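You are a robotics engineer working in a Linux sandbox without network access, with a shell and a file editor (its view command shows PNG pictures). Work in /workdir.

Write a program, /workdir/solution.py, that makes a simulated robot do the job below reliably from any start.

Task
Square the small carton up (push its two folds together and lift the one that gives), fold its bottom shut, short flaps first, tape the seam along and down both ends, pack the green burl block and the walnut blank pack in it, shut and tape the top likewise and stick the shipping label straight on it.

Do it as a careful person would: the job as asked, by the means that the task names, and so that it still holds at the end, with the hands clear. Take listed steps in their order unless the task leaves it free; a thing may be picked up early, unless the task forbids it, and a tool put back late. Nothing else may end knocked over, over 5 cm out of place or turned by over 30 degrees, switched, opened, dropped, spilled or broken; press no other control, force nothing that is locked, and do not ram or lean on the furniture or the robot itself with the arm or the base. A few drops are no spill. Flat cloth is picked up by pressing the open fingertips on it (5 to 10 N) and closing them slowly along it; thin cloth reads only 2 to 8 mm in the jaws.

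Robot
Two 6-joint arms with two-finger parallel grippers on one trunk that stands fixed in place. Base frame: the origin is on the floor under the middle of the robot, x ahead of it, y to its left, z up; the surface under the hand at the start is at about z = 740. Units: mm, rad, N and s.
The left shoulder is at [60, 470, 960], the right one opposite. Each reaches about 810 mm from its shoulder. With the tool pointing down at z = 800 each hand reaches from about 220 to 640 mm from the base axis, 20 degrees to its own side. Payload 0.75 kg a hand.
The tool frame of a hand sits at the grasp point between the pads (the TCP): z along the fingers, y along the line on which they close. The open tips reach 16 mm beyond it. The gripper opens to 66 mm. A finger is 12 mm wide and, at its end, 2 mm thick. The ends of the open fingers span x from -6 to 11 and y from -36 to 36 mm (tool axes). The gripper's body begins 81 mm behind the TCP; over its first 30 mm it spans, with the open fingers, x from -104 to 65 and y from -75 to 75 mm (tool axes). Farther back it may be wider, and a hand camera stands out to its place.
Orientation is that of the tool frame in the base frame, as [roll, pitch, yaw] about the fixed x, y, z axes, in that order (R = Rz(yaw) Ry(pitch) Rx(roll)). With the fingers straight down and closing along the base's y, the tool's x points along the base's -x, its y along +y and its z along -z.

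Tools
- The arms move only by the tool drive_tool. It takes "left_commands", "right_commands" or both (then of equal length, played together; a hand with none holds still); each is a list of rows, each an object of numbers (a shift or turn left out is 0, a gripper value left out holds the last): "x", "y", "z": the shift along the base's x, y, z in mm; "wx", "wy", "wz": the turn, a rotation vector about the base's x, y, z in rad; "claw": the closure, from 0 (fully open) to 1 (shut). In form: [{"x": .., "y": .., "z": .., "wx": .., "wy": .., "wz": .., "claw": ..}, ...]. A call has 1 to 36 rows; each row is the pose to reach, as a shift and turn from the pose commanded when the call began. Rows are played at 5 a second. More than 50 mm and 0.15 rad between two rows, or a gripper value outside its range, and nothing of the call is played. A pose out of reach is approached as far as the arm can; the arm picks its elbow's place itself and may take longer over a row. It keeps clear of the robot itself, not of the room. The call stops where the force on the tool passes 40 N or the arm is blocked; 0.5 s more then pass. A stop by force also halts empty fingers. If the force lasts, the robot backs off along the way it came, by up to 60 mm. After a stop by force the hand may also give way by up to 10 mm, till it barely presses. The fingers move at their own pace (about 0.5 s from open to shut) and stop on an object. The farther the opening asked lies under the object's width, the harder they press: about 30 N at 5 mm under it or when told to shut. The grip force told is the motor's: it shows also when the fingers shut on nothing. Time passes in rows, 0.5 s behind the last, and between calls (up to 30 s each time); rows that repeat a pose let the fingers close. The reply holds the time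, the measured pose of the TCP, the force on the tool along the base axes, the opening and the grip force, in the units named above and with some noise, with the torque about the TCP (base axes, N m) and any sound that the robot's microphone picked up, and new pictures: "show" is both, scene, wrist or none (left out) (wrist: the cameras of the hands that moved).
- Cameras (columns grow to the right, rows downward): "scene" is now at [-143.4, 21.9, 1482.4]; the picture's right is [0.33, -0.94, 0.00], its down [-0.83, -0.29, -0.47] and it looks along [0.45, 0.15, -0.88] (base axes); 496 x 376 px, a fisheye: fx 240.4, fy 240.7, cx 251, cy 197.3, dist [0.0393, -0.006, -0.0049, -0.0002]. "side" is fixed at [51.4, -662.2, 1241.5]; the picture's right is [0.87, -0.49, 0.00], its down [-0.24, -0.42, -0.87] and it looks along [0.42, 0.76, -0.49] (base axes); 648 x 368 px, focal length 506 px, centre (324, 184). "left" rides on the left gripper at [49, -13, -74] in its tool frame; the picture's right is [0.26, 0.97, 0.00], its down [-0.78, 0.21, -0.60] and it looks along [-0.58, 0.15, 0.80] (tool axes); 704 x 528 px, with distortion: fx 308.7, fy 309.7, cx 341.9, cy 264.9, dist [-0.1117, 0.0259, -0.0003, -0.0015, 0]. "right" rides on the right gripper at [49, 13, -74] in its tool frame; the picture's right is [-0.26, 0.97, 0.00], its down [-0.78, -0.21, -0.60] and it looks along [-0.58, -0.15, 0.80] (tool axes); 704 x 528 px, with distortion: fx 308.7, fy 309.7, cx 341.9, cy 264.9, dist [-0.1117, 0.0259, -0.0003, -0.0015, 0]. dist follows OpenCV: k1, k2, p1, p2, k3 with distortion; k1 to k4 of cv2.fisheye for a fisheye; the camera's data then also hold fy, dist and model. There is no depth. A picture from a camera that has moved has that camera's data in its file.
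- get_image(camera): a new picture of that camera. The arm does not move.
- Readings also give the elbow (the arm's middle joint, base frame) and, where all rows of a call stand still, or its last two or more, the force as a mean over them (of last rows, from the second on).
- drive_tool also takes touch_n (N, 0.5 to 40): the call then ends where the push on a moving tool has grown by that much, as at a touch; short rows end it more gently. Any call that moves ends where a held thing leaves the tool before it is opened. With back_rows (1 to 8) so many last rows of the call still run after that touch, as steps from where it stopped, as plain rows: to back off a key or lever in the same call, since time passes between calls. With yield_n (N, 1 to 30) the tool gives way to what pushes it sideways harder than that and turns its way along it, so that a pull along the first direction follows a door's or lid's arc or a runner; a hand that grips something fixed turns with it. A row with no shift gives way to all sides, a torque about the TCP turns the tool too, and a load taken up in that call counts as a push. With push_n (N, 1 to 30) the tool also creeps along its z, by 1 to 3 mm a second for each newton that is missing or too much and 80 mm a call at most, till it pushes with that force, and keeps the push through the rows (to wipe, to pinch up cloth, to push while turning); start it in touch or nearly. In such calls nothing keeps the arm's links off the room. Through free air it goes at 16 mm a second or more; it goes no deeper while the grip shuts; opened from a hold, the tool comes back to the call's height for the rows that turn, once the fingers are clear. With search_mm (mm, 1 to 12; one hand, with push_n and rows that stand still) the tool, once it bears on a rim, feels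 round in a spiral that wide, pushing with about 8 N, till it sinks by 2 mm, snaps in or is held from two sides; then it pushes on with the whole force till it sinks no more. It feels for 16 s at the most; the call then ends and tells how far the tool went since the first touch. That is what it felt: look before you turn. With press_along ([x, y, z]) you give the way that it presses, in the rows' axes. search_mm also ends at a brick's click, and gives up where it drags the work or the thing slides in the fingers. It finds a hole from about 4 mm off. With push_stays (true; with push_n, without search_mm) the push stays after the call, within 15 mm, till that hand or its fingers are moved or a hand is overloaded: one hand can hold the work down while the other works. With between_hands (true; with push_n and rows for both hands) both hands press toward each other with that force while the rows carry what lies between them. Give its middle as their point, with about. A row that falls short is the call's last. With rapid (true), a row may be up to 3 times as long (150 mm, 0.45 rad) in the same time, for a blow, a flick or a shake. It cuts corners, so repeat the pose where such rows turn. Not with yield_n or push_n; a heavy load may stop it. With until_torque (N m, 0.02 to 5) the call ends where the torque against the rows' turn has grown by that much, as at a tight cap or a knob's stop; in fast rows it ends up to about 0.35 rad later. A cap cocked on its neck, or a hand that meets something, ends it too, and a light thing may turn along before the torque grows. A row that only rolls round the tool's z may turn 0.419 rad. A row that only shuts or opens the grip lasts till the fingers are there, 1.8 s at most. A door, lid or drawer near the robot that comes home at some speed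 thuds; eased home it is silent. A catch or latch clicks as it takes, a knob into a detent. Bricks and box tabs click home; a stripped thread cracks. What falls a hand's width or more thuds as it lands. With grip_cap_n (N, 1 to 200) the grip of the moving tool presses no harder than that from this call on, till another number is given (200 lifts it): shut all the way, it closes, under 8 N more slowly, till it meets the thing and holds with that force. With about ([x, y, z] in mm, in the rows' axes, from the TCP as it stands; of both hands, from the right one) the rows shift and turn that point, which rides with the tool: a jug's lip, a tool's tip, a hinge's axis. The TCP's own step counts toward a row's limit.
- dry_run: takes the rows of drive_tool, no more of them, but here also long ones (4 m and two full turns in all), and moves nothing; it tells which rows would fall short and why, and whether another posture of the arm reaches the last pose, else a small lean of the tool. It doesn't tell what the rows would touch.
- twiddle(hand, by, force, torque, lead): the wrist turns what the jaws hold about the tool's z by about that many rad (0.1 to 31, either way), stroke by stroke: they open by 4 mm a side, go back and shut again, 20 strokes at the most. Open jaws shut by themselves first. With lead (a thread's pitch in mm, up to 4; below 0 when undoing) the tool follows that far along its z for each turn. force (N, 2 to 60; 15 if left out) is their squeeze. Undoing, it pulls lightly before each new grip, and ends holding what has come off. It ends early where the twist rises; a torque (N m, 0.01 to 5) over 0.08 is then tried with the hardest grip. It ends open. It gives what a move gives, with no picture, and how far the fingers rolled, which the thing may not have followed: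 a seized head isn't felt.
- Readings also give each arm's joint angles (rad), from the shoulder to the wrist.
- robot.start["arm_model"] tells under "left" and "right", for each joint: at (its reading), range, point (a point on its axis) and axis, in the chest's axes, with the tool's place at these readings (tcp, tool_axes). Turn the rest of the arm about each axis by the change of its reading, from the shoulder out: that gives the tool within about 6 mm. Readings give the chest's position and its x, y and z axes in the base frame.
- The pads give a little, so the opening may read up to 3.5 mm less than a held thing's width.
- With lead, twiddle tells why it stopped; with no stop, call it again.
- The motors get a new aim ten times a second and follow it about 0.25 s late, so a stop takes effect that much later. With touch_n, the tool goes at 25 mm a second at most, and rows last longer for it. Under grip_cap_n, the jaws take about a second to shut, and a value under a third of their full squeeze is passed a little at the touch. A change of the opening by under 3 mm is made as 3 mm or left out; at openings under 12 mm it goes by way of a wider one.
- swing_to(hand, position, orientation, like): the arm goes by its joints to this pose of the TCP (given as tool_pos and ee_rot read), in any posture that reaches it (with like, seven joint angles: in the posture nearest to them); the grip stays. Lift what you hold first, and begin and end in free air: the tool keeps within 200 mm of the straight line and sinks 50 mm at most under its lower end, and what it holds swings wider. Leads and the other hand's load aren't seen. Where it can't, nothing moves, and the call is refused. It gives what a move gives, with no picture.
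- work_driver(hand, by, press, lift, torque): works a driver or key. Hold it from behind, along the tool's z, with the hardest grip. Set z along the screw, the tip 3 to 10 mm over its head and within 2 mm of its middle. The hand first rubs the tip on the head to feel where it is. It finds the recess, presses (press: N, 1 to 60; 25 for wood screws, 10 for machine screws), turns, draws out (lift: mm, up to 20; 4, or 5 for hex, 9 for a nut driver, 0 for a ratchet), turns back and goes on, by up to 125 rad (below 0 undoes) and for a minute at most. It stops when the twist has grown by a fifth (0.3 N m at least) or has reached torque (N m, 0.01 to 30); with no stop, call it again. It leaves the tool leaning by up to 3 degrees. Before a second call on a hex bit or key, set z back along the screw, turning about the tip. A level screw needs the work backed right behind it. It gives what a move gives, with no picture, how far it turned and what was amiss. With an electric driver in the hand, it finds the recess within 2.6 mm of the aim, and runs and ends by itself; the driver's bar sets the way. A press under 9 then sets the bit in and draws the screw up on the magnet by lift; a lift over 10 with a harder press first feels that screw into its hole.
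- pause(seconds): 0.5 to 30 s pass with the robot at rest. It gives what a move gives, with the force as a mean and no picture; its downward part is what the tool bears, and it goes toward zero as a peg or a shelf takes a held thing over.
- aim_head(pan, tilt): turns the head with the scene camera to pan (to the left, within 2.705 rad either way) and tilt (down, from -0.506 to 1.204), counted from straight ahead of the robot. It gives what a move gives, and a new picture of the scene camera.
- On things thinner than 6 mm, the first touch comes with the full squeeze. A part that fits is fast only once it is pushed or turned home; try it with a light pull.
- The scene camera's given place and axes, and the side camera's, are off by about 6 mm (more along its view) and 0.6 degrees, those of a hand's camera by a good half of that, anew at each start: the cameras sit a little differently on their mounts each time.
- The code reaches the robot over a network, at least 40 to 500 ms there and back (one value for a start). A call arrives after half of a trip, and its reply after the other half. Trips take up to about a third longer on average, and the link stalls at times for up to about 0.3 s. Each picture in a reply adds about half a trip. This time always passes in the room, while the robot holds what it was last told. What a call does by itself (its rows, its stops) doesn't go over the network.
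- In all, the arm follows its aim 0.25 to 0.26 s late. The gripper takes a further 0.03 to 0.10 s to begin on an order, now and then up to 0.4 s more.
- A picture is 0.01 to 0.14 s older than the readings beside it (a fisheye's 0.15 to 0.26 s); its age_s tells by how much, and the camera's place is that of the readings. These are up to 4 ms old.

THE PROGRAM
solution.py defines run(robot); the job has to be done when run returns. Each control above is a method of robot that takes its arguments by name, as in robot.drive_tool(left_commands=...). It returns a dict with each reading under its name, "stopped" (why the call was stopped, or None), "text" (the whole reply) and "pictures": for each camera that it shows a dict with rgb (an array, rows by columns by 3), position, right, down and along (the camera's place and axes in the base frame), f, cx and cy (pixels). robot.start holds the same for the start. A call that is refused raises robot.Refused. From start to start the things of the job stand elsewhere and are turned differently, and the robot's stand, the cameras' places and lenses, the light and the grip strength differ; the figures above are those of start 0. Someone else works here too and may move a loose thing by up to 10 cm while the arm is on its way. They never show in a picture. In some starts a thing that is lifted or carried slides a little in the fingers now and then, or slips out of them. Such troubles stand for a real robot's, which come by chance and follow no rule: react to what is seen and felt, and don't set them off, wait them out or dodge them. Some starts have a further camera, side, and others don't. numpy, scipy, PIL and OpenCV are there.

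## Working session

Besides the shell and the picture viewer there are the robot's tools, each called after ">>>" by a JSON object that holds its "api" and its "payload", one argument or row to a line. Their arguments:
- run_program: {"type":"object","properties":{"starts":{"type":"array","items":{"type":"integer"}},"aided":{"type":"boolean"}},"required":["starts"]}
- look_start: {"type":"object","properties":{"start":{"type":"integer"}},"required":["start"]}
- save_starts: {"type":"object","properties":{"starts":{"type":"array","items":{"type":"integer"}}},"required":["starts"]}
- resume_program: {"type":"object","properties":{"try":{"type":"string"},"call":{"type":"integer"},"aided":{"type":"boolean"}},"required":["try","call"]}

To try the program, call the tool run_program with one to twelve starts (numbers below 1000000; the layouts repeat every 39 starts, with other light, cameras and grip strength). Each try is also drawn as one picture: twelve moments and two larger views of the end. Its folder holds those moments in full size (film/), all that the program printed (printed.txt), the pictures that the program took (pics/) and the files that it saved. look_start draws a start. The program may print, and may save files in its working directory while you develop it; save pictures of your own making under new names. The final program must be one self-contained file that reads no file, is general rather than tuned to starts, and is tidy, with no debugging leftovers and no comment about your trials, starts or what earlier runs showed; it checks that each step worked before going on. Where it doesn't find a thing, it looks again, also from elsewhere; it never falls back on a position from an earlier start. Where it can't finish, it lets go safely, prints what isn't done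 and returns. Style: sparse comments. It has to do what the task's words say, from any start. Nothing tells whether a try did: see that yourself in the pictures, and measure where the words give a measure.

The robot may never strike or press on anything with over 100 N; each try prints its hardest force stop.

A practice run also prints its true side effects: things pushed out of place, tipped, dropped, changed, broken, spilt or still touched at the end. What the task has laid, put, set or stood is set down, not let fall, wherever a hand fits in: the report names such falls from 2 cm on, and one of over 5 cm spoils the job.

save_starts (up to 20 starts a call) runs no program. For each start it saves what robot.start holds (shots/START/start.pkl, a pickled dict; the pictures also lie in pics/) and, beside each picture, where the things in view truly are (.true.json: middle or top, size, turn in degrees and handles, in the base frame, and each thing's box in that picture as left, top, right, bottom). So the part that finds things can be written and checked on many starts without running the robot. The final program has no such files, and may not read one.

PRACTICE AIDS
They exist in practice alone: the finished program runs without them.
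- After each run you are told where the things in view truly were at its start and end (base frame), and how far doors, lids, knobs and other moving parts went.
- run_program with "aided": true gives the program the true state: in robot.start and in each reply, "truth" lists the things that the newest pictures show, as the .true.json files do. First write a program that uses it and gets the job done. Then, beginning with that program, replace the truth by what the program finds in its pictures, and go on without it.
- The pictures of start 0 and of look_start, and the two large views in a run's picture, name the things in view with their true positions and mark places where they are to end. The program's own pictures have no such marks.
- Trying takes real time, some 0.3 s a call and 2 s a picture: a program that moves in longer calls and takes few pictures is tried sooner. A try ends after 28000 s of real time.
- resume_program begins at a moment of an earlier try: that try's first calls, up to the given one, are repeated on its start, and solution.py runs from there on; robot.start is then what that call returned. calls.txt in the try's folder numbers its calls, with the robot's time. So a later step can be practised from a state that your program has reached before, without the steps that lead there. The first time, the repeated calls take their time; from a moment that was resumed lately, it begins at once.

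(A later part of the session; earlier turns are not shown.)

>>> {"api": "run_program", "payload": {
  "starts": [3,22,9],
  "aided": true
}}

```text
start 3: the program ran to its end; ended at 81 s after 51 calls; force stops 0; side effects: none; picture: runs/081_start3/film.png
truly, at the start (base frame, mm): small carton middle [395.0, -135.0, 742.0], turned -90.0 degrees; green burl block middle [372.0, 79.0, 757.0], turned 9.0 degrees; small carton inside top [350.0, -135.0, 818.0], turned -90.0 degrees; walnut blank pack middle [317.0, 241.0, 751.0], turned 10.0 degrees; shipping label middle [505.0, 140.0, 815.0], turned -90.0 degrees; small carton left bottom flap middle [310.0, -100.0, 748.0], turned to 0.0 degrees (shut 90.0, open 0.0); small carton front bottom flap middle [306.0, -135.0, 742.0], turned to 0.0 degrees (shut 90.0, open 0.0); small carton left wall middle [395.0, -100.0, 748.0], turned to 2.0 degrees (shut 90.0, open 0.0); small carton back bottom flap middle [306.0, -285.0, 751.0], turned to 0.0 degrees (shut 90.0, open 0.0); small carton left top flap middle [480.0, -100.0, 748.0], turned to 0.0 degrees (shut 90.0, open 0.0); small carton back wall middle [395.0, -285.0, 751.0], turned to 178.0 degrees (shut 90.0, open 0.0); small carton front top flap middle [484.0, -135.0, 742.0], turned to 0.0 degrees (shut 90.0, open 0.0); maple pen blank middle [347.0, 315.0, 785.0], turned -90.0 degrees; small carton right bottom flap middle [310.0, -320.0, 744.0], turned to -0.0 degrees (shut 90.0, open 0.0); label feeder middle [531.0, 140.0, 777.0], turned -90.0 degrees; small carton back top flap middle [484.0, -285.0, 751.0], turned to 0.0 degrees (shut 90.0, open 0.0)
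truly, at the end (base frame, mm): small carton middle [395.0, -135.0, 742.0], turned -90.0 degrees; green burl block middle [372.0, 79.0, 757.0], turned 9.0 degrees; small carton inside top [350.0, -135.0, 818.0], turned -90.0 degrees; walnut blank pack middle [317.0, 241.0, 751.0], turned 10.0 degrees; shipping label middle [505.0, 140.0, 815.0], turned -90.0 degrees; maple pen blank middle [347.0, 405.0, 785.0], turned -90.0 degrees; maple pen blank middle [347.0, 360.0, 785.0], turned -90.0 degrees; maple pen blank middle [347.0, 315.0, 785.0], turned -90.0 degrees; black dial gauge middle [347.0, 550.0, 787.0], turned -90.0 degrees; inlet valve middle [342.0, 492.0, 774.0], turned -90.0 degrees; blue sealing ring middle [281.0, 331.0, 767.0], turned -90.0 degrees; fittings board middle [315.0, 440.0, 755.0], turned -90.0 degrees; small carton right bottom flap middle [310.0, -320.0, 744.0], turned to -0.0 degrees (shut 90.0, open 0.0); small carton back bottom flap middle [306.0, -285.0, 751.0], turned to 0.0 degrees (shut 90.0, open 0.0); red tape gun middle [429.0, -543.0, 769.0], turned 5.0 degrees; small carton back wall middle [395.0, -285.0, 751.0], turned to 178.0 degrees (shut 90.0, open 0.0)
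truly, parts that move: small carton left bottom flap turns from 90 (shut) to 0 (open) degrees: 0 at the start, 0 to 0 on the way, 0 at the end; small carton front bottom flap turns from 90 (shut) to 0 (open) degrees: 0 at the start, 0 to 0 on the way, 0 at the end; small carton left wall turns from 90 (shut) to 0 (open) degrees: 2 at the start, 2 to 2 on the way, 2 at the end; small carton back bottom flap turns from 90 (shut) to 0 (open) degrees: 0 at the start, 0 to 0 on the way, 0 at the end; small carton left top flap turns from 90 (shut) to 0 (open) degrees: 0 at the start, 0 to 0 on the way, 0 at the end; small carton back wall turns from 90 (shut) to 0 (open) degrees: 178 at the start, 178 to 178 on the way, 178 at the end; small carton front top flap turns from 90 (shut) to 0 (open) degrees: 0 at the start, 0 to 0 on the way, 0 at the end; small carton right bottom flap turns from 90 (shut) to 0 (open) degrees: -0 at the start, -0 to -0 on the way, -0 at the end

start 22: the program ran to its end; ended at 82 s after 51 calls; force stops 0; side effects: none; picture: runs/081_start22/film.png
truly, at the start (base frame, mm): small carton middle [474.0, -217.0, 742.0], turned -130.0 degrees; green burl block middle [403.0, 56.0, 757.0], turned -77.0 degrees; small carton inside top [440.0, -188.0, 818.0], turned -130.0 degrees; walnut blank pack middle [362.0, 178.0, 751.0], turned -159.0 degrees; shipping label middle [494.0, 61.0, 815.0], turned -92.0 degrees; label feeder middle [520.0, 60.0, 777.0], turned -92.0 degrees; maple pen blank middle [347.0, 265.0, 785.0], turned -90.0 degrees; small carton back bottom flap middle [310.0, -275.0, 751.0], turned to 0.0 degrees (shut 90.0, open 0.0); small carton front bottom flap middle [406.0, -160.0, 742.0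], turned to 0.0 degrees (shut 90.0, open 0.0); small carton left bottom flap middle [431.0, -135.0, 748.0], turned to 0.0 degrees (shut 90.0, open 0.0); small carton back wall middle [378.0, -332.0, 751.0], turned to 178.0 degrees (shut 90.0, open 0.0); small carton left wall middle [497.0, -190.0, 748.0], turned to 2.0 degrees (shut 90.0, open 0.0); small carton right bottom flap middle [290.0, -304.0, 744.0], turned to -0.0 degrees (shut 90.0, open 0.0); small carton right wall middle [355.0, -359.0, 744.0], turned to 2.0 degrees (shut 90.0, open 0.0); blue sealing ring middle [281.0, 281.0, 767.0], turned -90.0 degrees; maple pen blank middle [347.0, 310.0, 785.0], turned -90.0 degrees
truly, at the end (base frame, mm): small carton middle [474.0, -217.0, 742.0], turned -130.0 degrees; green burl block middle [403.0, 56.0, 757.0], turned -77.0 degrees; small carton inside top [440.0, -188.0, 818.0], turned -130.0 degrees; walnut blank pack middle [362.0, 178.0, 751.0], turned -159.0 degrees; shipping label middle [494.0, 61.0, 815.0], turned -92.0 degrees; black dial gauge middle [347.0, 500.0, 787.0], turned -90.0 degrees; maple pen blank middle [347.0, 355.0, 785.0], turned -90.0 degrees; inlet valve middle [342.0, 442.0, 774.0], turned -90.0 degrees; maple pen blank middle [347.0, 310.0, 785.0], turned -90.0 degrees; fittings board middle [315.0, 390.0, 755.0], turned -90.0 degrees; maple pen blank middle [347.0, 265.0, 785.0], turned -90.0 degrees; small carton right wall middle [355.0, -359.0, 744.0], turned to 2.0 degrees (shut 90.0, open 0.0); small carton right bottom flap middle [290.0, -304.0, 744.0], turned to -0.0 degrees (shut 90.0, open 0.0); small carton back wall middle [378.0, -332.0, 751.0], turned to 178.0 degrees (shut 90.0, open 0.0); small carton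 back bottom flap middle [310.0, -275.0, 751.0], turned to 0.0 degrees (shut 90.0, open 0.0); small carton right top flap middle [421.0, -413.0, 744.0], turned to -0.0 degrees (shut 90.0, open 0.0)
truly, parts that move: small carton back bottom flap turns from 90 (shut) to 0 (open) degrees: 0 at the start, 0 to 0 on the way, 0 at the end; small carton front bottom flap turns from 90 (shut) to 0 (open) degrees: 0 at the start, 0 to 0 on the way, 0 at the end; small carton left bottom flap turns from 90 (shut) to 0 (open) degrees: 0 at the start, 0 to 0 on the way, 0 at the end; small carton back wall turns from 90 (shut) to 0 (open) degrees: 178 at the start, 178 to 178 on the way, 178 at the end; small carton left wall turns from 90 (shut) to 0 (open) degrees: 2 at the start, 2 to 2 on the way, 2 at the end; small carton right bottom flap turns from 90 (shut) to 0 (open) degrees: -0 at the start, -0 to -0 on the way, -0 at the end; small carton right wall turns from 90 (shut) to 0 (open) degrees: 2 at the start, 2 to 2 on the way, 2 at the end; small carton left top flap turns from 90 (shut) to 0 (open) degrees: 0 at the start, 0 to 0 on the way, 0 at the end

start 9: the program ran to its end; ended at 91 s after 51 calls; force stops 0; side effects: none; picture: runs/081_start9/film.png
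truly, at the start (base frame, mm): small carton middle [465.0, -133.0, 742.0], turned -106.0 degrees; green burl block middle [395.0, 119.0, 757.0], turned -73.0 degrees; small carton inside top [422.0, -121.0, 818.0], turned -106.0 degrees; walnut blank pack middle [518.0, 152.0, 751.0], turned -67.0 degrees; shipping label middle [635.0, 156.0, 815.0], turned -78.0 degrees; small carton back bottom flap middle [339.0, -254.0, 751.0], turned to 0.0 degrees (shut 90.0, open 0.0); small carton front bottom flap middle [380.0, -110.0, 742.0], turned to 0.0 degrees (shut 90.0, open 0.0); small carton left bottom flap middle [393.0, -77.0, 748.0], turned to 0.0 degrees (shut 90.0, open 0.0); small carton back wall middle [425.0, -278.0, 751.0], turned to 178.0 degrees (shut 90.0, open 0.0); small carton left wall middle [475.0, -100.0, 748.0], turned to 2.0 degrees (shut 90.0, open 0.0); small carton right bottom flap middle [334.0, -289.0, 744.0], turned to -0.0 degrees (shut 90.0, open 0.0); small carton back top flap middle [510.0, -302.0, 751.0], turned to 0.0 degrees (shut 90.0, open 0.0); small carton front top flap middle [551.0, -157.0, 742.0], turned to 0.0 degrees (shut 90.0, open 0.0); small carton left top flap middle [556.0, -122.0, 748.0], turned to 0.0 degrees (shut 90.0, open 0.0); maple pen blank middle [447.0, 365.0, 785.0], turned -90.0 degrees; blue sealing ring middle [381.0, 381.0, 767.0], turned -90.0 degrees
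truly, at the end (base frame, mm): small carton middle [465.0, -133.0, 742.0], turned -106.0 degrees; green burl block middle [395.0, 119.0, 757.0], turned -73.0 degrees; small carton inside top [422.0, -121.0, 818.0], turned -106.0 degrees; walnut blank pack middle [518.0, 152.0, 751.0], turned -67.0 degrees; shipping label middle [635.0, 156.0, 815.0], turned -78.0 degrees; maple pen blank middle [447.0, 410.0, 785.0], turned -90.0 degrees; maple pen blank middle [447.0, 455.0, 785.0], turned -90.0 degrees; maple pen blank middle [447.0, 365.0, 785.0], turned -90.0 degrees; small carton right bottom flap middle [334.0, -289.0, 744.0], turned to -0.0 degrees (shut 90.0, open 0.0); fittings board middle [415.0, 490.0, 755.0], turned -90.0 degrees; inlet valve middle [442.0, 542.0, 774.0], turned -90.0 degrees; small carton back bottom flap middle [339.0, -254.0, 751.0], turned to 0.0 degrees (shut 90.0, open 0.0); black dial gauge middle [447.0, 600.0, 787.0], turned -90.0 degrees; small carton right wall middle [415.0, -312.0, 744.0], turned to 2.0 degrees (shut 90.0, open 0.0); small carton back wall middle [425.0, -278.0, 751.0], turned to 178.0 degrees (shut 90.0, open 0.0); small carton back top flap middle [510.0, -302.0, 751.0], turned to 0.0 degrees (shut 90.0, open 0.0)
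truly, parts that move: small carton back bottom flap turns from 90 (shut) to 0 (open) degrees: 0 at the start, 0 to 0 on the way, 0 at the end; small carton front bottom flap turns from 90 (shut) to 0 (open) degrees: 0 at the start, 0 to 0 on the way, 0 at the end; small carton left bottom flap turns from 90 (shut) to 0 (open) degrees: 0 at the start, 0 to 0 on the way, 0 at the end; small carton back wall turns from 90 (shut) to 0 (open) degrees: 178 at the start, 178 to 178 on the way, 178 at the end; small carton left wall turns from 90 (shut) to 0 (open) degrees: 2 at the start, 2 to 2 on the way, 2 at the end; small carton right bottom flap turns from 90 (shut) to 0 (open) degrees: -0 at the start, -0 to -0 on the way, -0 at the end; small carton back top flap turns from 90 (shut) to 0 (open) degrees: 0 at the start, 0 to 0 on the way, 0 at the end; small carton front top flap turns from 90 (shut) to 0 (open) degrees: 0 at the start, 0 to 0 on the way, 0 at the end
```

```bash
cd /workdir && cat src/c_carton.py src/d1_fit.py src/d2_eyes.py
```

```text
TABLE = 740.0
LONG, SHORT, DEEP, FLAP, CARD = 220.0, 150.0, 101.0, 76.0, 3.6
LYING = np.array([[0, 0, 1], [1, 0, 0], [0, 1, 0.0]])


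def panels(angle=90.0, upper=(0, 0, 0, 0), lower=(0, 0, 0, 0)):
    """Pose and half sizes of the walls, the upper and the lower flaps, each four in the order -y, +x, +y, -x.

    The carton's frame has x along the seam and z along the tube; a panel's z points outward."""
    a = math.radians(angle)
    d = vec(-math.cos(a), math.sin(a), 0) * SHORT / 2
    corners = [-X * LONG / 2 - d, X * LONG / 2 - d, X * LONG / 2 + d, -X * LONG / 2 + d]
    walls, flaps = [], {1: [], -1: []}
    for i in range(4):
        p, q = corners[i], corners[(i + 1) % 4]
        along, half = unit(q - p), np.linalg.norm(q - p) / 2
        out, reach = np.cross(along, Z), DEEP / 2 - CARD * (i % 2)
        walls.append((pose((p + q) / 2 + out * CARD / 2, np.column_stack([along, Z, out])), vec(half, reach, CARD / 2)))
        for s, bends in ((1, upper), (-1, lower)):
            b = math.radians(bends[i])
            up, face = s * Z * math.cos(b) - out * math.sin(b), out * math.cos(b) + s * Z * math.sin(b)
            middle = (p + q) / 2 + s * Z * reach + up * FLAP / 2 + face * CARD / 2
            flaps[s].append((pose(middle, np.column_stack([np.cross(up, face), up, face])), vec(half - 3, FLAP / 2, CARD / 2)))
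    return walls + flaps[1] + flaps[-1]


class Carton:
    """It lies on a long wall, stands on its open flaps, or stands on its shut bottom.

    The state holds x, y, yaw, the walls' angle, a rise and the four upper flaps' angles."""

    def __init__(self, stance, state):
        self.stance, self.state = stance, np.array(state, float)
        x, y, self.yaw, self.angle, rise = self.state[:5]
        self.flaps = self.state[5:]
        self.base = placed(x, y, TABLE + rise, self.yaw)
        a = math.radians(self.angle)
        self.frame = self.base @ {"lying": pose((0, -SHORT / 2 * math.cos(a), CARD + SHORT / 2 * math.sin(a)), LYING),
                                  "on flaps": pose((FLAP + DEEP / 2) * Z), "on bottom": pose((CARD + DEEP / 2) * Z)}[stance]
        self.rim = shifted(self.frame, DEEP / 2 * Z)
        self.lower = np.full(4, 90.0 if stance == "on bottom" else 0.0)
        self.panels = [(self.frame @ T, half) for T, half in panels(self.angle, self.flaps, self.lower)]

    @staticmethod
    def at(stance, T, flaps=(0, 0, 0, 0), angle=90):
        return Carton(stance, (*T[:2, 3], heading(T), angle, 0, *flaps))

    def bounds(self):
        p = apply(inv(self.base), np.vstack([apply(T, CORNERS * half) for T, half in self.panels]))
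        return self.base @ pose((p.max(0) + p.min(0)) / 2), (p.max(0) - p.min(0)) / 2

    def edges(self):
        edges, weights = [], []
        for i, (T, (hx, hy, _)) in enumerate(self.panels[:8 if self.stance == "on bottom" else 12]):
            n, wall = 4 if i % 2 else 6, i < 4
            edges.append(rectangle(T, hx + CARD / 2 * wall, hy + CARD / 2 * wall, (n, 3, n, 0) if wall else (0, 2, n, 2)))
            if wall:
                weights += [abs(self.lower[i]) > 15] * n + [1] * 3 + [abs(self.flaps[i]) > 15] * n
            else:
                weights += [0.6] * 2 + [1] * n + [0.6] * 2
        return np.vstack(edges), np.array(weights, float), [(T, vec(hx - 2, hy - 2 + 2 * (i < 4), 0.4)) for i, (T, (hx, hy, _)) in enumerate(self.panels)]


STEP = 0.5
CORNERS = np.array([(a, b, c) for a in (-1, 1) for b in (-1, 1) for c in (-1, 1)], float)


def pieces(a, b, n):
    p = np.linspace(a, b, n + 1)
    return np.stack([p[:-1], p[1:]], 1)


def outline(points, counts):
    """Short pieces along a closed polygon; a side with a count of 0 is left out."""
    return np.vstack([pieces(a, b, n) for a, b, n in zip(points, np.roll(points, -1, 0), counts) if n])


def rectangle(T, hx, hy, counts, z=0.0):
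    return outline(apply(T, [(-hx, -hy, z), (hx, -hy, z), (hx, hy, z), (-hx, hy, z)]), counts)


def circle(T, centre, r, n):
    a = np.linspace(0, 2 * math.pi, n, endpoint=False)
    return outline(apply(T, np.column_stack([np.cos(a), np.sin(a), 0 * a]) * r * (1 + 3.3 / n ** 2) + centre), [1] * n)


def screened(eye, points, solids):
    """Which points lie behind one of the boxes, each a pose and half sizes."""
    out = np.zeros(len(points), bool)
    for T, half in solids:
        o, p = apply(inv(T), eye), apply(inv(T), points)
        d = p - o + 1e-9
        a, b = (-half - o) / d, (half - o) / d
        enter, leave = np.minimum(a, b).max(1), np.maximum(a, b).min(1)
        out |= (enter < leave) & (enter < 1 - 4 / np.linalg.norm(d, axis=1))
    return out


class View(Camera):
    """A picture in which models are fitted by their edges."""

    def __init__(self, picture, mount=np.eye(4)):
        super().__init__(picture)
        self.T = self.T @ mount
        self.image = self.rgb.astype(np.float32) / 160
        self.hidden = np.zeros(self.rgb.shape[:2], np.float32)

    def sample(self, image, px, border=0):
        flat = px.reshape(len(px), -1, 2).astype(np.float32)
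        out = cv2.remap(image, flat, None, cv2.INTER_LINEAR, borderMode=cv2.BORDER_CONSTANT, borderValue=(border,) * 3)
        return out.reshape(px.shape[:-1] + image.shape[2:])

    def responses(self, ends, reach, gate):
        """For each piece, how much of an edge the picture shows at offsets across it (0 to 1), and where it is hidden."""
        along = ends[:, 1] - ends[:, 0]
        normal = along[:, ::-1] * (1, -1) / (np.linalg.norm(along, axis=1, keepdims=True) + 1e-9)
        offsets = np.arange(-reach - 2, reach + 2 + STEP, STEP)
        px = ends[:, :1, None] + np.linspace(0.06, 0.94, 8)[:, None, None] * along[:, None, None] + offsets[:, None] * normal[:, None, None]
        colour = self.sample(self.image, px).mean(1)
        a, b = colour[:, 2:-6], colour[:, 6:-2]
        rise = np.linalg.norm(b - a, axis=2) + 1e-3
        d = np.log((b + 0.05) / (a + 0.05))
        contrast = np.sqrt(d.mean(2) ** 2 + 9 * d.var(2)) * gate(colour[:, :-8], colour[:, 8:]) / 0.045
        contrast = ndimage.maximum_filter1d(contrast, 3, axis=1) ** 2
        hidden = ndimage.maximum_filter1d(self.sample(self.hidden, px, 1).max(1), 5, axis=1)[:, 4:-4] > 0.3
        return (rise / ndimage.maximum_filter1d(rise, 9, axis=1)) ** 2 * contrast / (contrast + 1), hidden, normal

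    def fit(self, model, guess, spread, gate):
        """The parameters near guess at which the model's edges lie on the picture's, and the share of them found.

        model gives pieces of edges (in space, or seen by a camera of its own), their weights and boxes that may hide them."""
        guess, spread = np.array(guess, float), np.array(spread, float)
        x, rng = guess, np.random.default_rng(0)
        for width, starts in ((1, 8), (0.8, 6), (0.5, 3), (0.25, 2), (0.1, 1)):
            edges, weights, solids = model(x)
            weights = np.broadcast_to(weights, len(edges))
            use = (weights > 0) & ~screened(self.T[:3, 3], edges.mean(1), solids)
            ends = self.project(edges[use])
            slopes = np.stack([self.project(model(x + d)[0][use].mean(1)) - self.project(edges[use].mean(1)) for d in np.diag(spread / 20)], -1) * 20
            reach = int(np.clip(np.percentile(np.linalg.norm(slopes, axis=(1, 2)), 90) * 2.2 * width + 3, 4, 75))
            response, hidden, normal = self.responses(ends, reach, gate)
            slopes = np.einsum("ni,nij->nj", normal, slopes)
            weight = weights[use] * np.clip(np.linalg.norm(ends[:, 1] - ends[:, 0], axis=1) / 6, 0, 1)
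            table = np.where(hidden, 0.3, response) * weight[:, None]
            step = search(table, slopes / STEP, (x - guess) / spread, width, rng, starts)
            x = x + step * spread
        at = np.arange(len(table)), np.clip(np.rint(slopes @ step / STEP + reach / STEP).astype(int), 0, table.shape[1] - 1)
        shown = weight * ~hidden[at]
        return x, float(ndimage.maximum_filter1d(response, 3, axis=1)[at] @ shown / (shown.sum() + 2))


def search(table, slopes, offset, width, rng, starts):
    """The step that moves all rows of the table onto their highest values, found by narrowing down random tries."""
    n, size = table.shape
    rows = np.arange(n) * size

    def scores(tries, blur):
        smooth = ndimage.gaussian_filter1d(ndimage.maximum_filter1d(table, 1 + 2 * int(blur / 2), axis=1), max(blur / 2, 0.6), axis=1).ravel()
        d = np.clip(tries @ slopes.T + size // 2, 0, size - 1.001)
        i = d.astype(int)
        return (smooth[rows + i] * (1 + i - d) + smooth[rows + i + 1] * (d - i)).sum(1) - 0.25 * ((tries + offset) ** 2).sum(1)

    def narrow(mean, root):
        for _ in range(12):
            tries = mean + rng.standard_normal((500, len(mean))) @ root.T
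            best = tries[np.argsort(scores(tries, np.median(np.linalg.norm(slopes @ root, axis=1)) * 0.25))[-40:]]
            mean, root = best.mean(0), np.linalg.cholesky(np.cov(best.T).reshape(root.shape) + 0.12 * root @ root.T)
        return mean

    ends = np.array([narrow(rng.standard_normal(len(offset)) * width * (k > 0), np.eye(len(offset)) * width * (0.7 if k else 1.2)) for k in range(starts)])
    return ends[scores(ends, 2).argmax()]


def tint(colour):
    """Red and blue against green, whatever the brightness."""
    c = np.log(colour + 0.05)
    return np.stack([c[..., 0] - c[..., 1], c[..., 2] - c[..., 1]], -1)


def like(colour, wanted, width):
    return np.exp(-0.5 * ((tint(colour) - wanted) ** 2).sum(-1) / width ** 2)


PLATFORM = np.array([(-242, -605, 833), (178, -605, 833), (178, 605, 833), (-242, 605, 833)], float)
WOOD, GREY, RED, ORANGE = vec(0, 0), vec(-0.18, 0.31), vec(0.83, 0.13), vec(0.26, -0.57)
BLOCKS = {"green burl block": (vec(120, 45, 34), vec(-0.75, -0.03), 0.2), "walnut blank pack": (vec(130, 44, 22), vec(0.23, -0.11), 0.07)}
LABEL, LABEL_Z = vec(114, 76), 815.0
ROLL, ROLLER, ROLLER_R = vec(39, 8, 29), vec(141.5, -50.5, 29), 12.0
CELL = 4.0


def grid(us, vs):
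    return np.array([(u, v) for u in us for v in vs], float)


def ring(centre, r):
    a = np.linspace(0, 2 * math.pi, 10, endpoint=False)
    return np.column_stack([np.cos(a), np.sin(a)]) * r + centre


def white(colour):
    return like(colour, GREY, 0.15) * np.clip((colour.mean(-1) - 1.05) / 0.25, 0, 1)


def match(view, z, area, turns, marks, pad=70):
    """The place and turn at which a pattern shows best in a level plane, and how well (0 to 1).

    A mark holds a map over the picture, the points where it is high and those where it is low."""
    xs, ys = (np.arange(a - pad * CELL, b + pad * CELL, CELL) for a, b in area)
    px = view.project(np.stack([*np.meshgrid(xs, ys, indexing="ij"), np.full((len(xs), len(ys)), z)], -1))
    maps = [view.sample(m.astype(np.float32), px) for m, _, _ in marks]
    best = (-1.0,)
    for yaw in turns:
        def mean(m, points):
            cells = np.rint(np.reshape(points, (-1, 2)) @ rz(math.radians(yaw))[:2, :2].T / CELL).astype(int) + pad
            return sum(m[i:i + len(xs) - 2 * pad, j:j + len(ys) - 2 * pad] for i, j in cells) / max(len(cells), 1)

        score = np.prod([np.clip(mean(m, high) - mean(m, low), 0, 1) + 0.1 for m, (_, high, low) in zip(maps, marks)], 0)
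        i, j = np.unravel_index(score.argmax(), score.shape)
        best = max(best, (score[i, j] ** (1 / len(marks)) - 0.1, xs[i + pad], ys[j + pad], yaw))
    return best[1:], best[0]


def find_table_edge(view):
    xs, ys = np.arange(200, 400, 2.0), np.arange(-600, 200, 10.0)
    colour = np.median(view.sample(view.image, view.project(np.stack([*np.meshgrid(xs, ys, indexing="ij"), np.full((len(xs), len(ys)), TABLE)], -1))), 1)
    return xs[np.argmax((like(colour, WOOD, 0.1) > 0.5) & (colour.mean(1) > 0.78))]


def block_model(name):
    """A model is a pair: what gives its edges at a pose, and what tells whether two colours may meet at one."""
    size, shade, width = BLOCKS[name]
    hx, hy, h = size / (2, 2, 1)

    def edges(T):
        posts = [pieces(*apply(T, [(s * hx, t * hy, 0), (s * hx, t * hy, h)]), 1) for s, t in grid((-1, 1), (-1, 1))]
        return np.vstack([rectangle(T, hx, hy, (5, 2, 5, 2), z) for z in (0, h)] + posts), 1, [(T @ pose(h / 2 * Z), size / 2 - 1)]

    def gate(a, b):
        return np.max([like(a, shade, width * 1.5), like(b, shade, width * 1.5), np.abs(like(a, WOOD, 0.1) - like(b, WOOD, 0.1))], 0) * 0.5

    return edges, gate


def label_model():
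    return lambda T: (rectangle(T, *LABEL / 2, (6, 4, 6, 4)), 1, []), lambda a, b: np.clip(white(b) - white(a), 0, 1) * 0.3


def gun_model():
    def edges(T):
        roll, hub = [circle(T, ROLL + z * Z, 54, 12) for z in (-24, 24)], circle(T, ROLL + 25 * Z, 38, 10)
        handle = [rectangle(T @ pose((-87, -17, 29)), 66, 11, (4, 0, 4, 1), z) for z in (-12, 12)]
        solids = [(T @ pose(ROLL, rot(Z, t)), vec(49, 19, 23)) for t in (0, 45, 90, 135)] + [(T @ pose((-87, -17, 29)), vec(65, 10, 11))]
        return np.vstack([*roll, hub, *handle]), 1, solids

    return edges, lambda a, b: np.max([like(c, shade, 0.2) for c in (a, b) for shade in (RED, ORANGE)], 0) * 0.3


def card_colour(a, b):
    return np.maximum(like(a, WOOD, 0.12), like(b, WOOD, 0.12))


def carton_model(box, *screens):
    """The carton as it is, by the pose of its rim; screens are boxes in front of it."""
    pieces, weights, solids = box.edges()

    def edges(T):
        W = T @ inv(box.rim)
        return apply(W, pieces), weights, [(W @ S, half) for S, half in solids] + list(screens)

    return edges, card_colour


def seam_model():
    def edges(T):
        return np.vstack([rectangle(T @ pose((0, s * FLAP / 2, CARD)), LONG / 2 - 3, FLAP / 2 - 0.5, (12, 6, 12, 6)) for s in (1, -1)]), 1, []

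    return edges, lambda a, b: like(b, WOOD, 0.12) * np.clip(b.mean(-1) * 3 - 1.6, 0, 1)


def fit_level(view, model, guess, z, least):
    x, found = view.fit(lambda x: model[0](placed(*x[:2], z, x[2])), guess, (5, 5, 5), model[1])
    return placed(*x[:2], z, x[2]) if found > least else None


def find_block(view, name, floor, area=((200, 640), (-350, 520))):
    size, shade, width = BLOCKS[name]
    own, light = like(view.image, shade, width) * (view.image.mean(2) > 0.3), white(view.image)
    ends = grid(size[0] / 2 - vec(32, 20, 8), (-12, 0, 12))
    guess, score = match(view, floor + size[2], area, range(-90, 90, 10),
                         [(own, ends, []), (own, -ends, []), (light, grid((-10, 0, 10), (-12, 0, 12)), grid((-10, 10), (-34, 34)))], 20)
    return fit_level(view, block_model(name), guess, floor, 0.25) if score > 0.35 else None


def find_label(view):
    light = white(view.image)
    dark = like(view.image, GREY, 0.12) * (view.image.mean(2) < 0.9)
    hx, hy = LABEL / 2
    side = grid((-20, 0, 20, 40), (hy + 9,))
    guess, score = match(view, LABEL_Z, ((380, 760), (-200, 450)), range(-70, 71, 5),
                         [(light, grid((-50, -25, 0, 25, 50), (-32, 0, 32)), []), (dark, side, []), (dark, side * (1, -1), []), (dark, grid((hx + 12,), (-25, 0, 25)), [])], 24)
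    return fit_level(view, label_model(), guess, LABEL_Z, 0.4) if score > 0.35 else None


def find_gun(view):
    red, orange = like(view.image, RED, 0.25), like(view.image, ORANGE, 0.2)
    along = np.arange(-140, -30, 15)
    guess, score = match(view, TABLE + 48, ((220, 680), (-950, -100)), range(-180, 180, 8),
                         [(red, ring(ROLL[:2], 26), []), (orange, ring(ROLL[:2], 47), []), (red, grid(along, (-17,)), grid(along, (-45, 11)))], 42)
    return fit_level(view, gun_model(), guess, TABLE, 0.3) if score > 0.35 else None


def find_flat(view):
    """The frame of the flat carton: under the middle of the wall that lies on the table, y toward the left fold."""
    woody = like(view.image, WOOD, 0.15) > 0.5
    light = np.where(woody, np.clip(np.log(view.image.mean(2) + 0.01) + 2 * tint(view.image)[..., 0], -0.2, 0.3), 0) * 6
    hx, left, right = DEEP / 2 + FLAP, LONG / 2, -LONG / 2 - SHORT
    xs, ys, band = np.linspace(-hx + 12, hx - 12, 10), np.linspace(right + 12, left - 12, 14), vec(7, 14, 30)
    marks = [(light, grid(part, y - s * band), grid(part, y + s * band)) for y, s in ((left, 1), (right, -1)) for part in np.split(xs, 2)]
    marks += [(light, grid(s * (hx - band), ys), grid(s * (hx + band), ys)) for s in (1, -1)]
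    guess, score = match(view, TABLE + 7, ((280, 600), (-400, 120)), np.arange(-60, 61, 2.5), marks, 82)

    def model(x):
        T = placed(*x[:2], TABLE, x[2])
        edges = outline(apply(T, [(-hx, right, 12), (hx, right, 12), (hx, left, 7), (-hx, left, 7)]), (6, 8, 6, 8))
        return edges, np.ones(len(edges)), []

    x, found = view.fit(model, guess, (5, 5, 2), lambda a, b: like(b, WOOD, 0.1) * (b.mean(-1) > a.mean(-1)) * 1.5)
    return placed(*x[:2], TABLE, x[2]) if score > 0.2 and found > 0.4 else None


def find_carton(view, box, spread=(16, 16, 6), walls=8, flaps=8):
    """The carton near its expected state, and how well its edges were found."""
    spread = np.concatenate([spread, [walls, 1], np.broadcast_to(flaps, 4)])
    x, found = view.fit(lambda x: Carton(box.stance, x).edges(), box.state, spread,
                        lambda a, b: np.maximum(like(a, WOOD, 0.12), like(b, WOOD, 0.12)))
    return Carton(box.stance, x), found


def nudged(T, x, pivot):
    """T shifted along and turned (in degrees) about its own axes through this point."""
    return T @ pose(pivot + x[:3], from_rotvec(np.radians(x[3:6]))) @ pose(-pivot)


def fit_free(view, model, A, pivot):
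    """Where a thing at A seems to be for a hand, whose fingers and camera are not quite where they are read."""
    x, found = view.fit(lambda x: model[0](nudged(A, x, vec(*pivot))), np.zeros(6), (10, 10, 7, 3, 3, 4), model[1])
    note('   close', x, '%.2f' % found)
    return nudged(A, x, vec(*pivot)) if found > 0.4 else None


def drum(T, centre, r, eye, n):
    """The outline of a 48 mm wide drum on the gun as it is seen from eye."""
    d = apply(inv(T), eye) - centre
    a = math.atan2(d[1], d[0]) + np.linspace(-1, 1, n + 1) * math.acos(r / np.linalg.norm(d[:2]))
    arc = centre + r * np.column_stack([np.cos(a), np.sin(a), 0 * a])
    return outline(apply(T, np.vstack([arc - 24 * Z, arc[::-1] + 24 * Z])), ([1] * n + [4]) * 2)


def sight_gun(view, T, box):
    """The pose of the held gun, which is expected at T."""
    eye, solid = view.T[:3, 3], [(box.frame, vec(LONG, SHORT, DEEP + 2 * CARD) / 2)]

    def model(x):
        W = nudged(T, x, ROLLER)
        edges = np.vstack([drum(W, ROLL, 54, eye, 8), drum(W, ROLLER, ROLLER_R, eye, 3), *(pieces(*apply(W, [(78, -32, z), (130, -58, z)]), 3) for z in (5, 53))])
        return edges, np.ones(len(edges)), solid + [(W @ pose(ROLL), vec(38, 38, 22)), (W @ pose((104, -42, 29), rot(Z, -27)), vec(36, 1, 22))]

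    def cover(x):
        W = nudged(T, x, ROLLER)
        on, off = (view.sample(orange, view.project(apply(W, [[(u, -50, z) for u in range(20, 150, 12) for z in zs]]))).mean() for zs in ((10, 29, 48), (-4, 62)))
        return on - off

    orange = like(view.image, ORANGE, 0.2).astype(np.float32)
    start = max((vec(u, 0, z, 0, turn, 0) for u in range(-30, 31, 10) for z in range(-60, 61, 6) for turn in range(-20, 21, 5)), key=cover)
    x, found = view.fit(model, start * (0.5, 1, 1, 1, 1, 1), (12, 4, 5, 1.5, 4, 1.5), lambda a, b: np.abs(like(a, ORANGE, 0.25) - like(b, ORANGE, 0.25)) * 0.5)
    return nudged(T, x * (1, 0, 1, 0, 1, 0), ROLLER) if found > 0.4 else None


def table_shade(view):
    spots = apply(pose(TABLE * Z), np.pad(grid(range(310, 540, 8), range(-700, 200, 8)), ((0, 0), (0, 1))))
    colours = view.sample(view.image, view.project(spots[None]))[0]
    return np.median(colours[colours.mean(1) > 0.6 * np.percentile(colours.mean(1), 90)], 0)


class Eyes:
    def __init__(self, rig):
        self.rig, self.mount, self.shades = rig, np.eye(4), {}

    def view(self, picture):
        """The picture with its colours measured against the table's and the arms blanked out."""
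        view = View(picture, self.mount)
        view.image /= table_shade(view)
        arms = np.zeros(view.hidden.shape, np.uint8)
        for arm in (self.rig.left, self.rig.right):
            _, elbow, wrist = forward(arm.side, arm.q, True)
            p, r = arm.balls(arm.q)
            links = np.vstack([np.linspace(shoulder(arm.side), elbow, 9), np.linspace(elbow, wrist, 9)])
            for c, size in zip(np.vstack([p, links]), np.append(r + 22, [55] * 18)):
                cv2.circle(arms, tuple(map(int, view.project(c))), int(size * view.K[0, 0] / np.linalg.norm(c - view.T[:3, 3])) + 1, 1, -1)
        grey = (tint(view.image)[..., 1] > 0.15) & (view.image.mean(2) < 1.1) | (view.image.mean(2) < 0.25)
        view.hidden = ((arms > 0) & grey | (ndimage.maximum_filter(view.rgb.max(2), 3) < 12)).astype(np.float32)
        return view

    def hand_view(self, arm):
        """A hand's picture at half size, with its colours measured against the table's and the fingers blanked out."""
        picture = self.rig.picture(arm.side)
        half = {k: picture[k] / 2 - 0.25 * (k[0] == "c") for k in ("f", "fy", "cx", "cy")}
        view = View({**picture, **half, "rgb": cv2.resize(picture["rgb"], None, fx=0.5, fy=0.5, interpolation=cv2.INTER_AREA)})
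        if arm.side not in self.shades:
            self.shades[arm.side] = table_shade(view)
        view.image /= self.shades[arm.side]
        dark = (view.image.mean(2) < 0.45) & (like(view.image, GREY / 2, 0.2) > 0.3)
        view.hidden = ndimage.maximum_filter(ndimage.minimum_filter(dark, 7), 7).astype(np.float32)
        return view

    def close_up(self, arm, model, A, pivot=(0, 0, 0)):
        return fit_free(self.hand_view(arm), model, A, pivot)

    def held_gun(self, T, box):
        """While the left hand holds the flaps down, its camera looks along the seam at the gun."""
        view = self.hand_view(self.rig.left)
        B = fit_free(view, seam_model(), box.rim, -56 * X)
        if B is not None:
            view.T = box.rim @ inv(B) @ view.T
            return sight_gun(view, T, box)

    def calibrate(self, picture):
        """Find how the head camera sits on its mount from the outline of the robot's own platform."""
        view, edges = self.view(picture), outline(PLATFORM, (10, 30, 10, 30))
        shade = np.median(view.sample(view.image, view.project(pieces((100, -300, 833), (100, 300, 833), 30))).reshape(-1, 3), 0)

        def offset(x):
            return pose(x[:3], from_rotvec(np.radians(x[3:])))

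        def gate(a, b):
            level = np.exp(-(np.log(b.mean(-1) / shade.mean() + 1e-3) / 0.5) ** 4)
            return level * like(b, tint(shade), 0.07) * np.clip((tint(b) - tint(a))[..., 1] / 0.06, 0, 1)

        x, found = view.fit(lambda x: (apply(view.T @ inv(view.T @ offset(x)), edges), np.ones(len(edges)), []), np.zeros(6), (4, 4, 7, 0.5, 0.5, 0.5), gate)
        self.mount = self.mount @ offset(x)
        return found > 0.6
```

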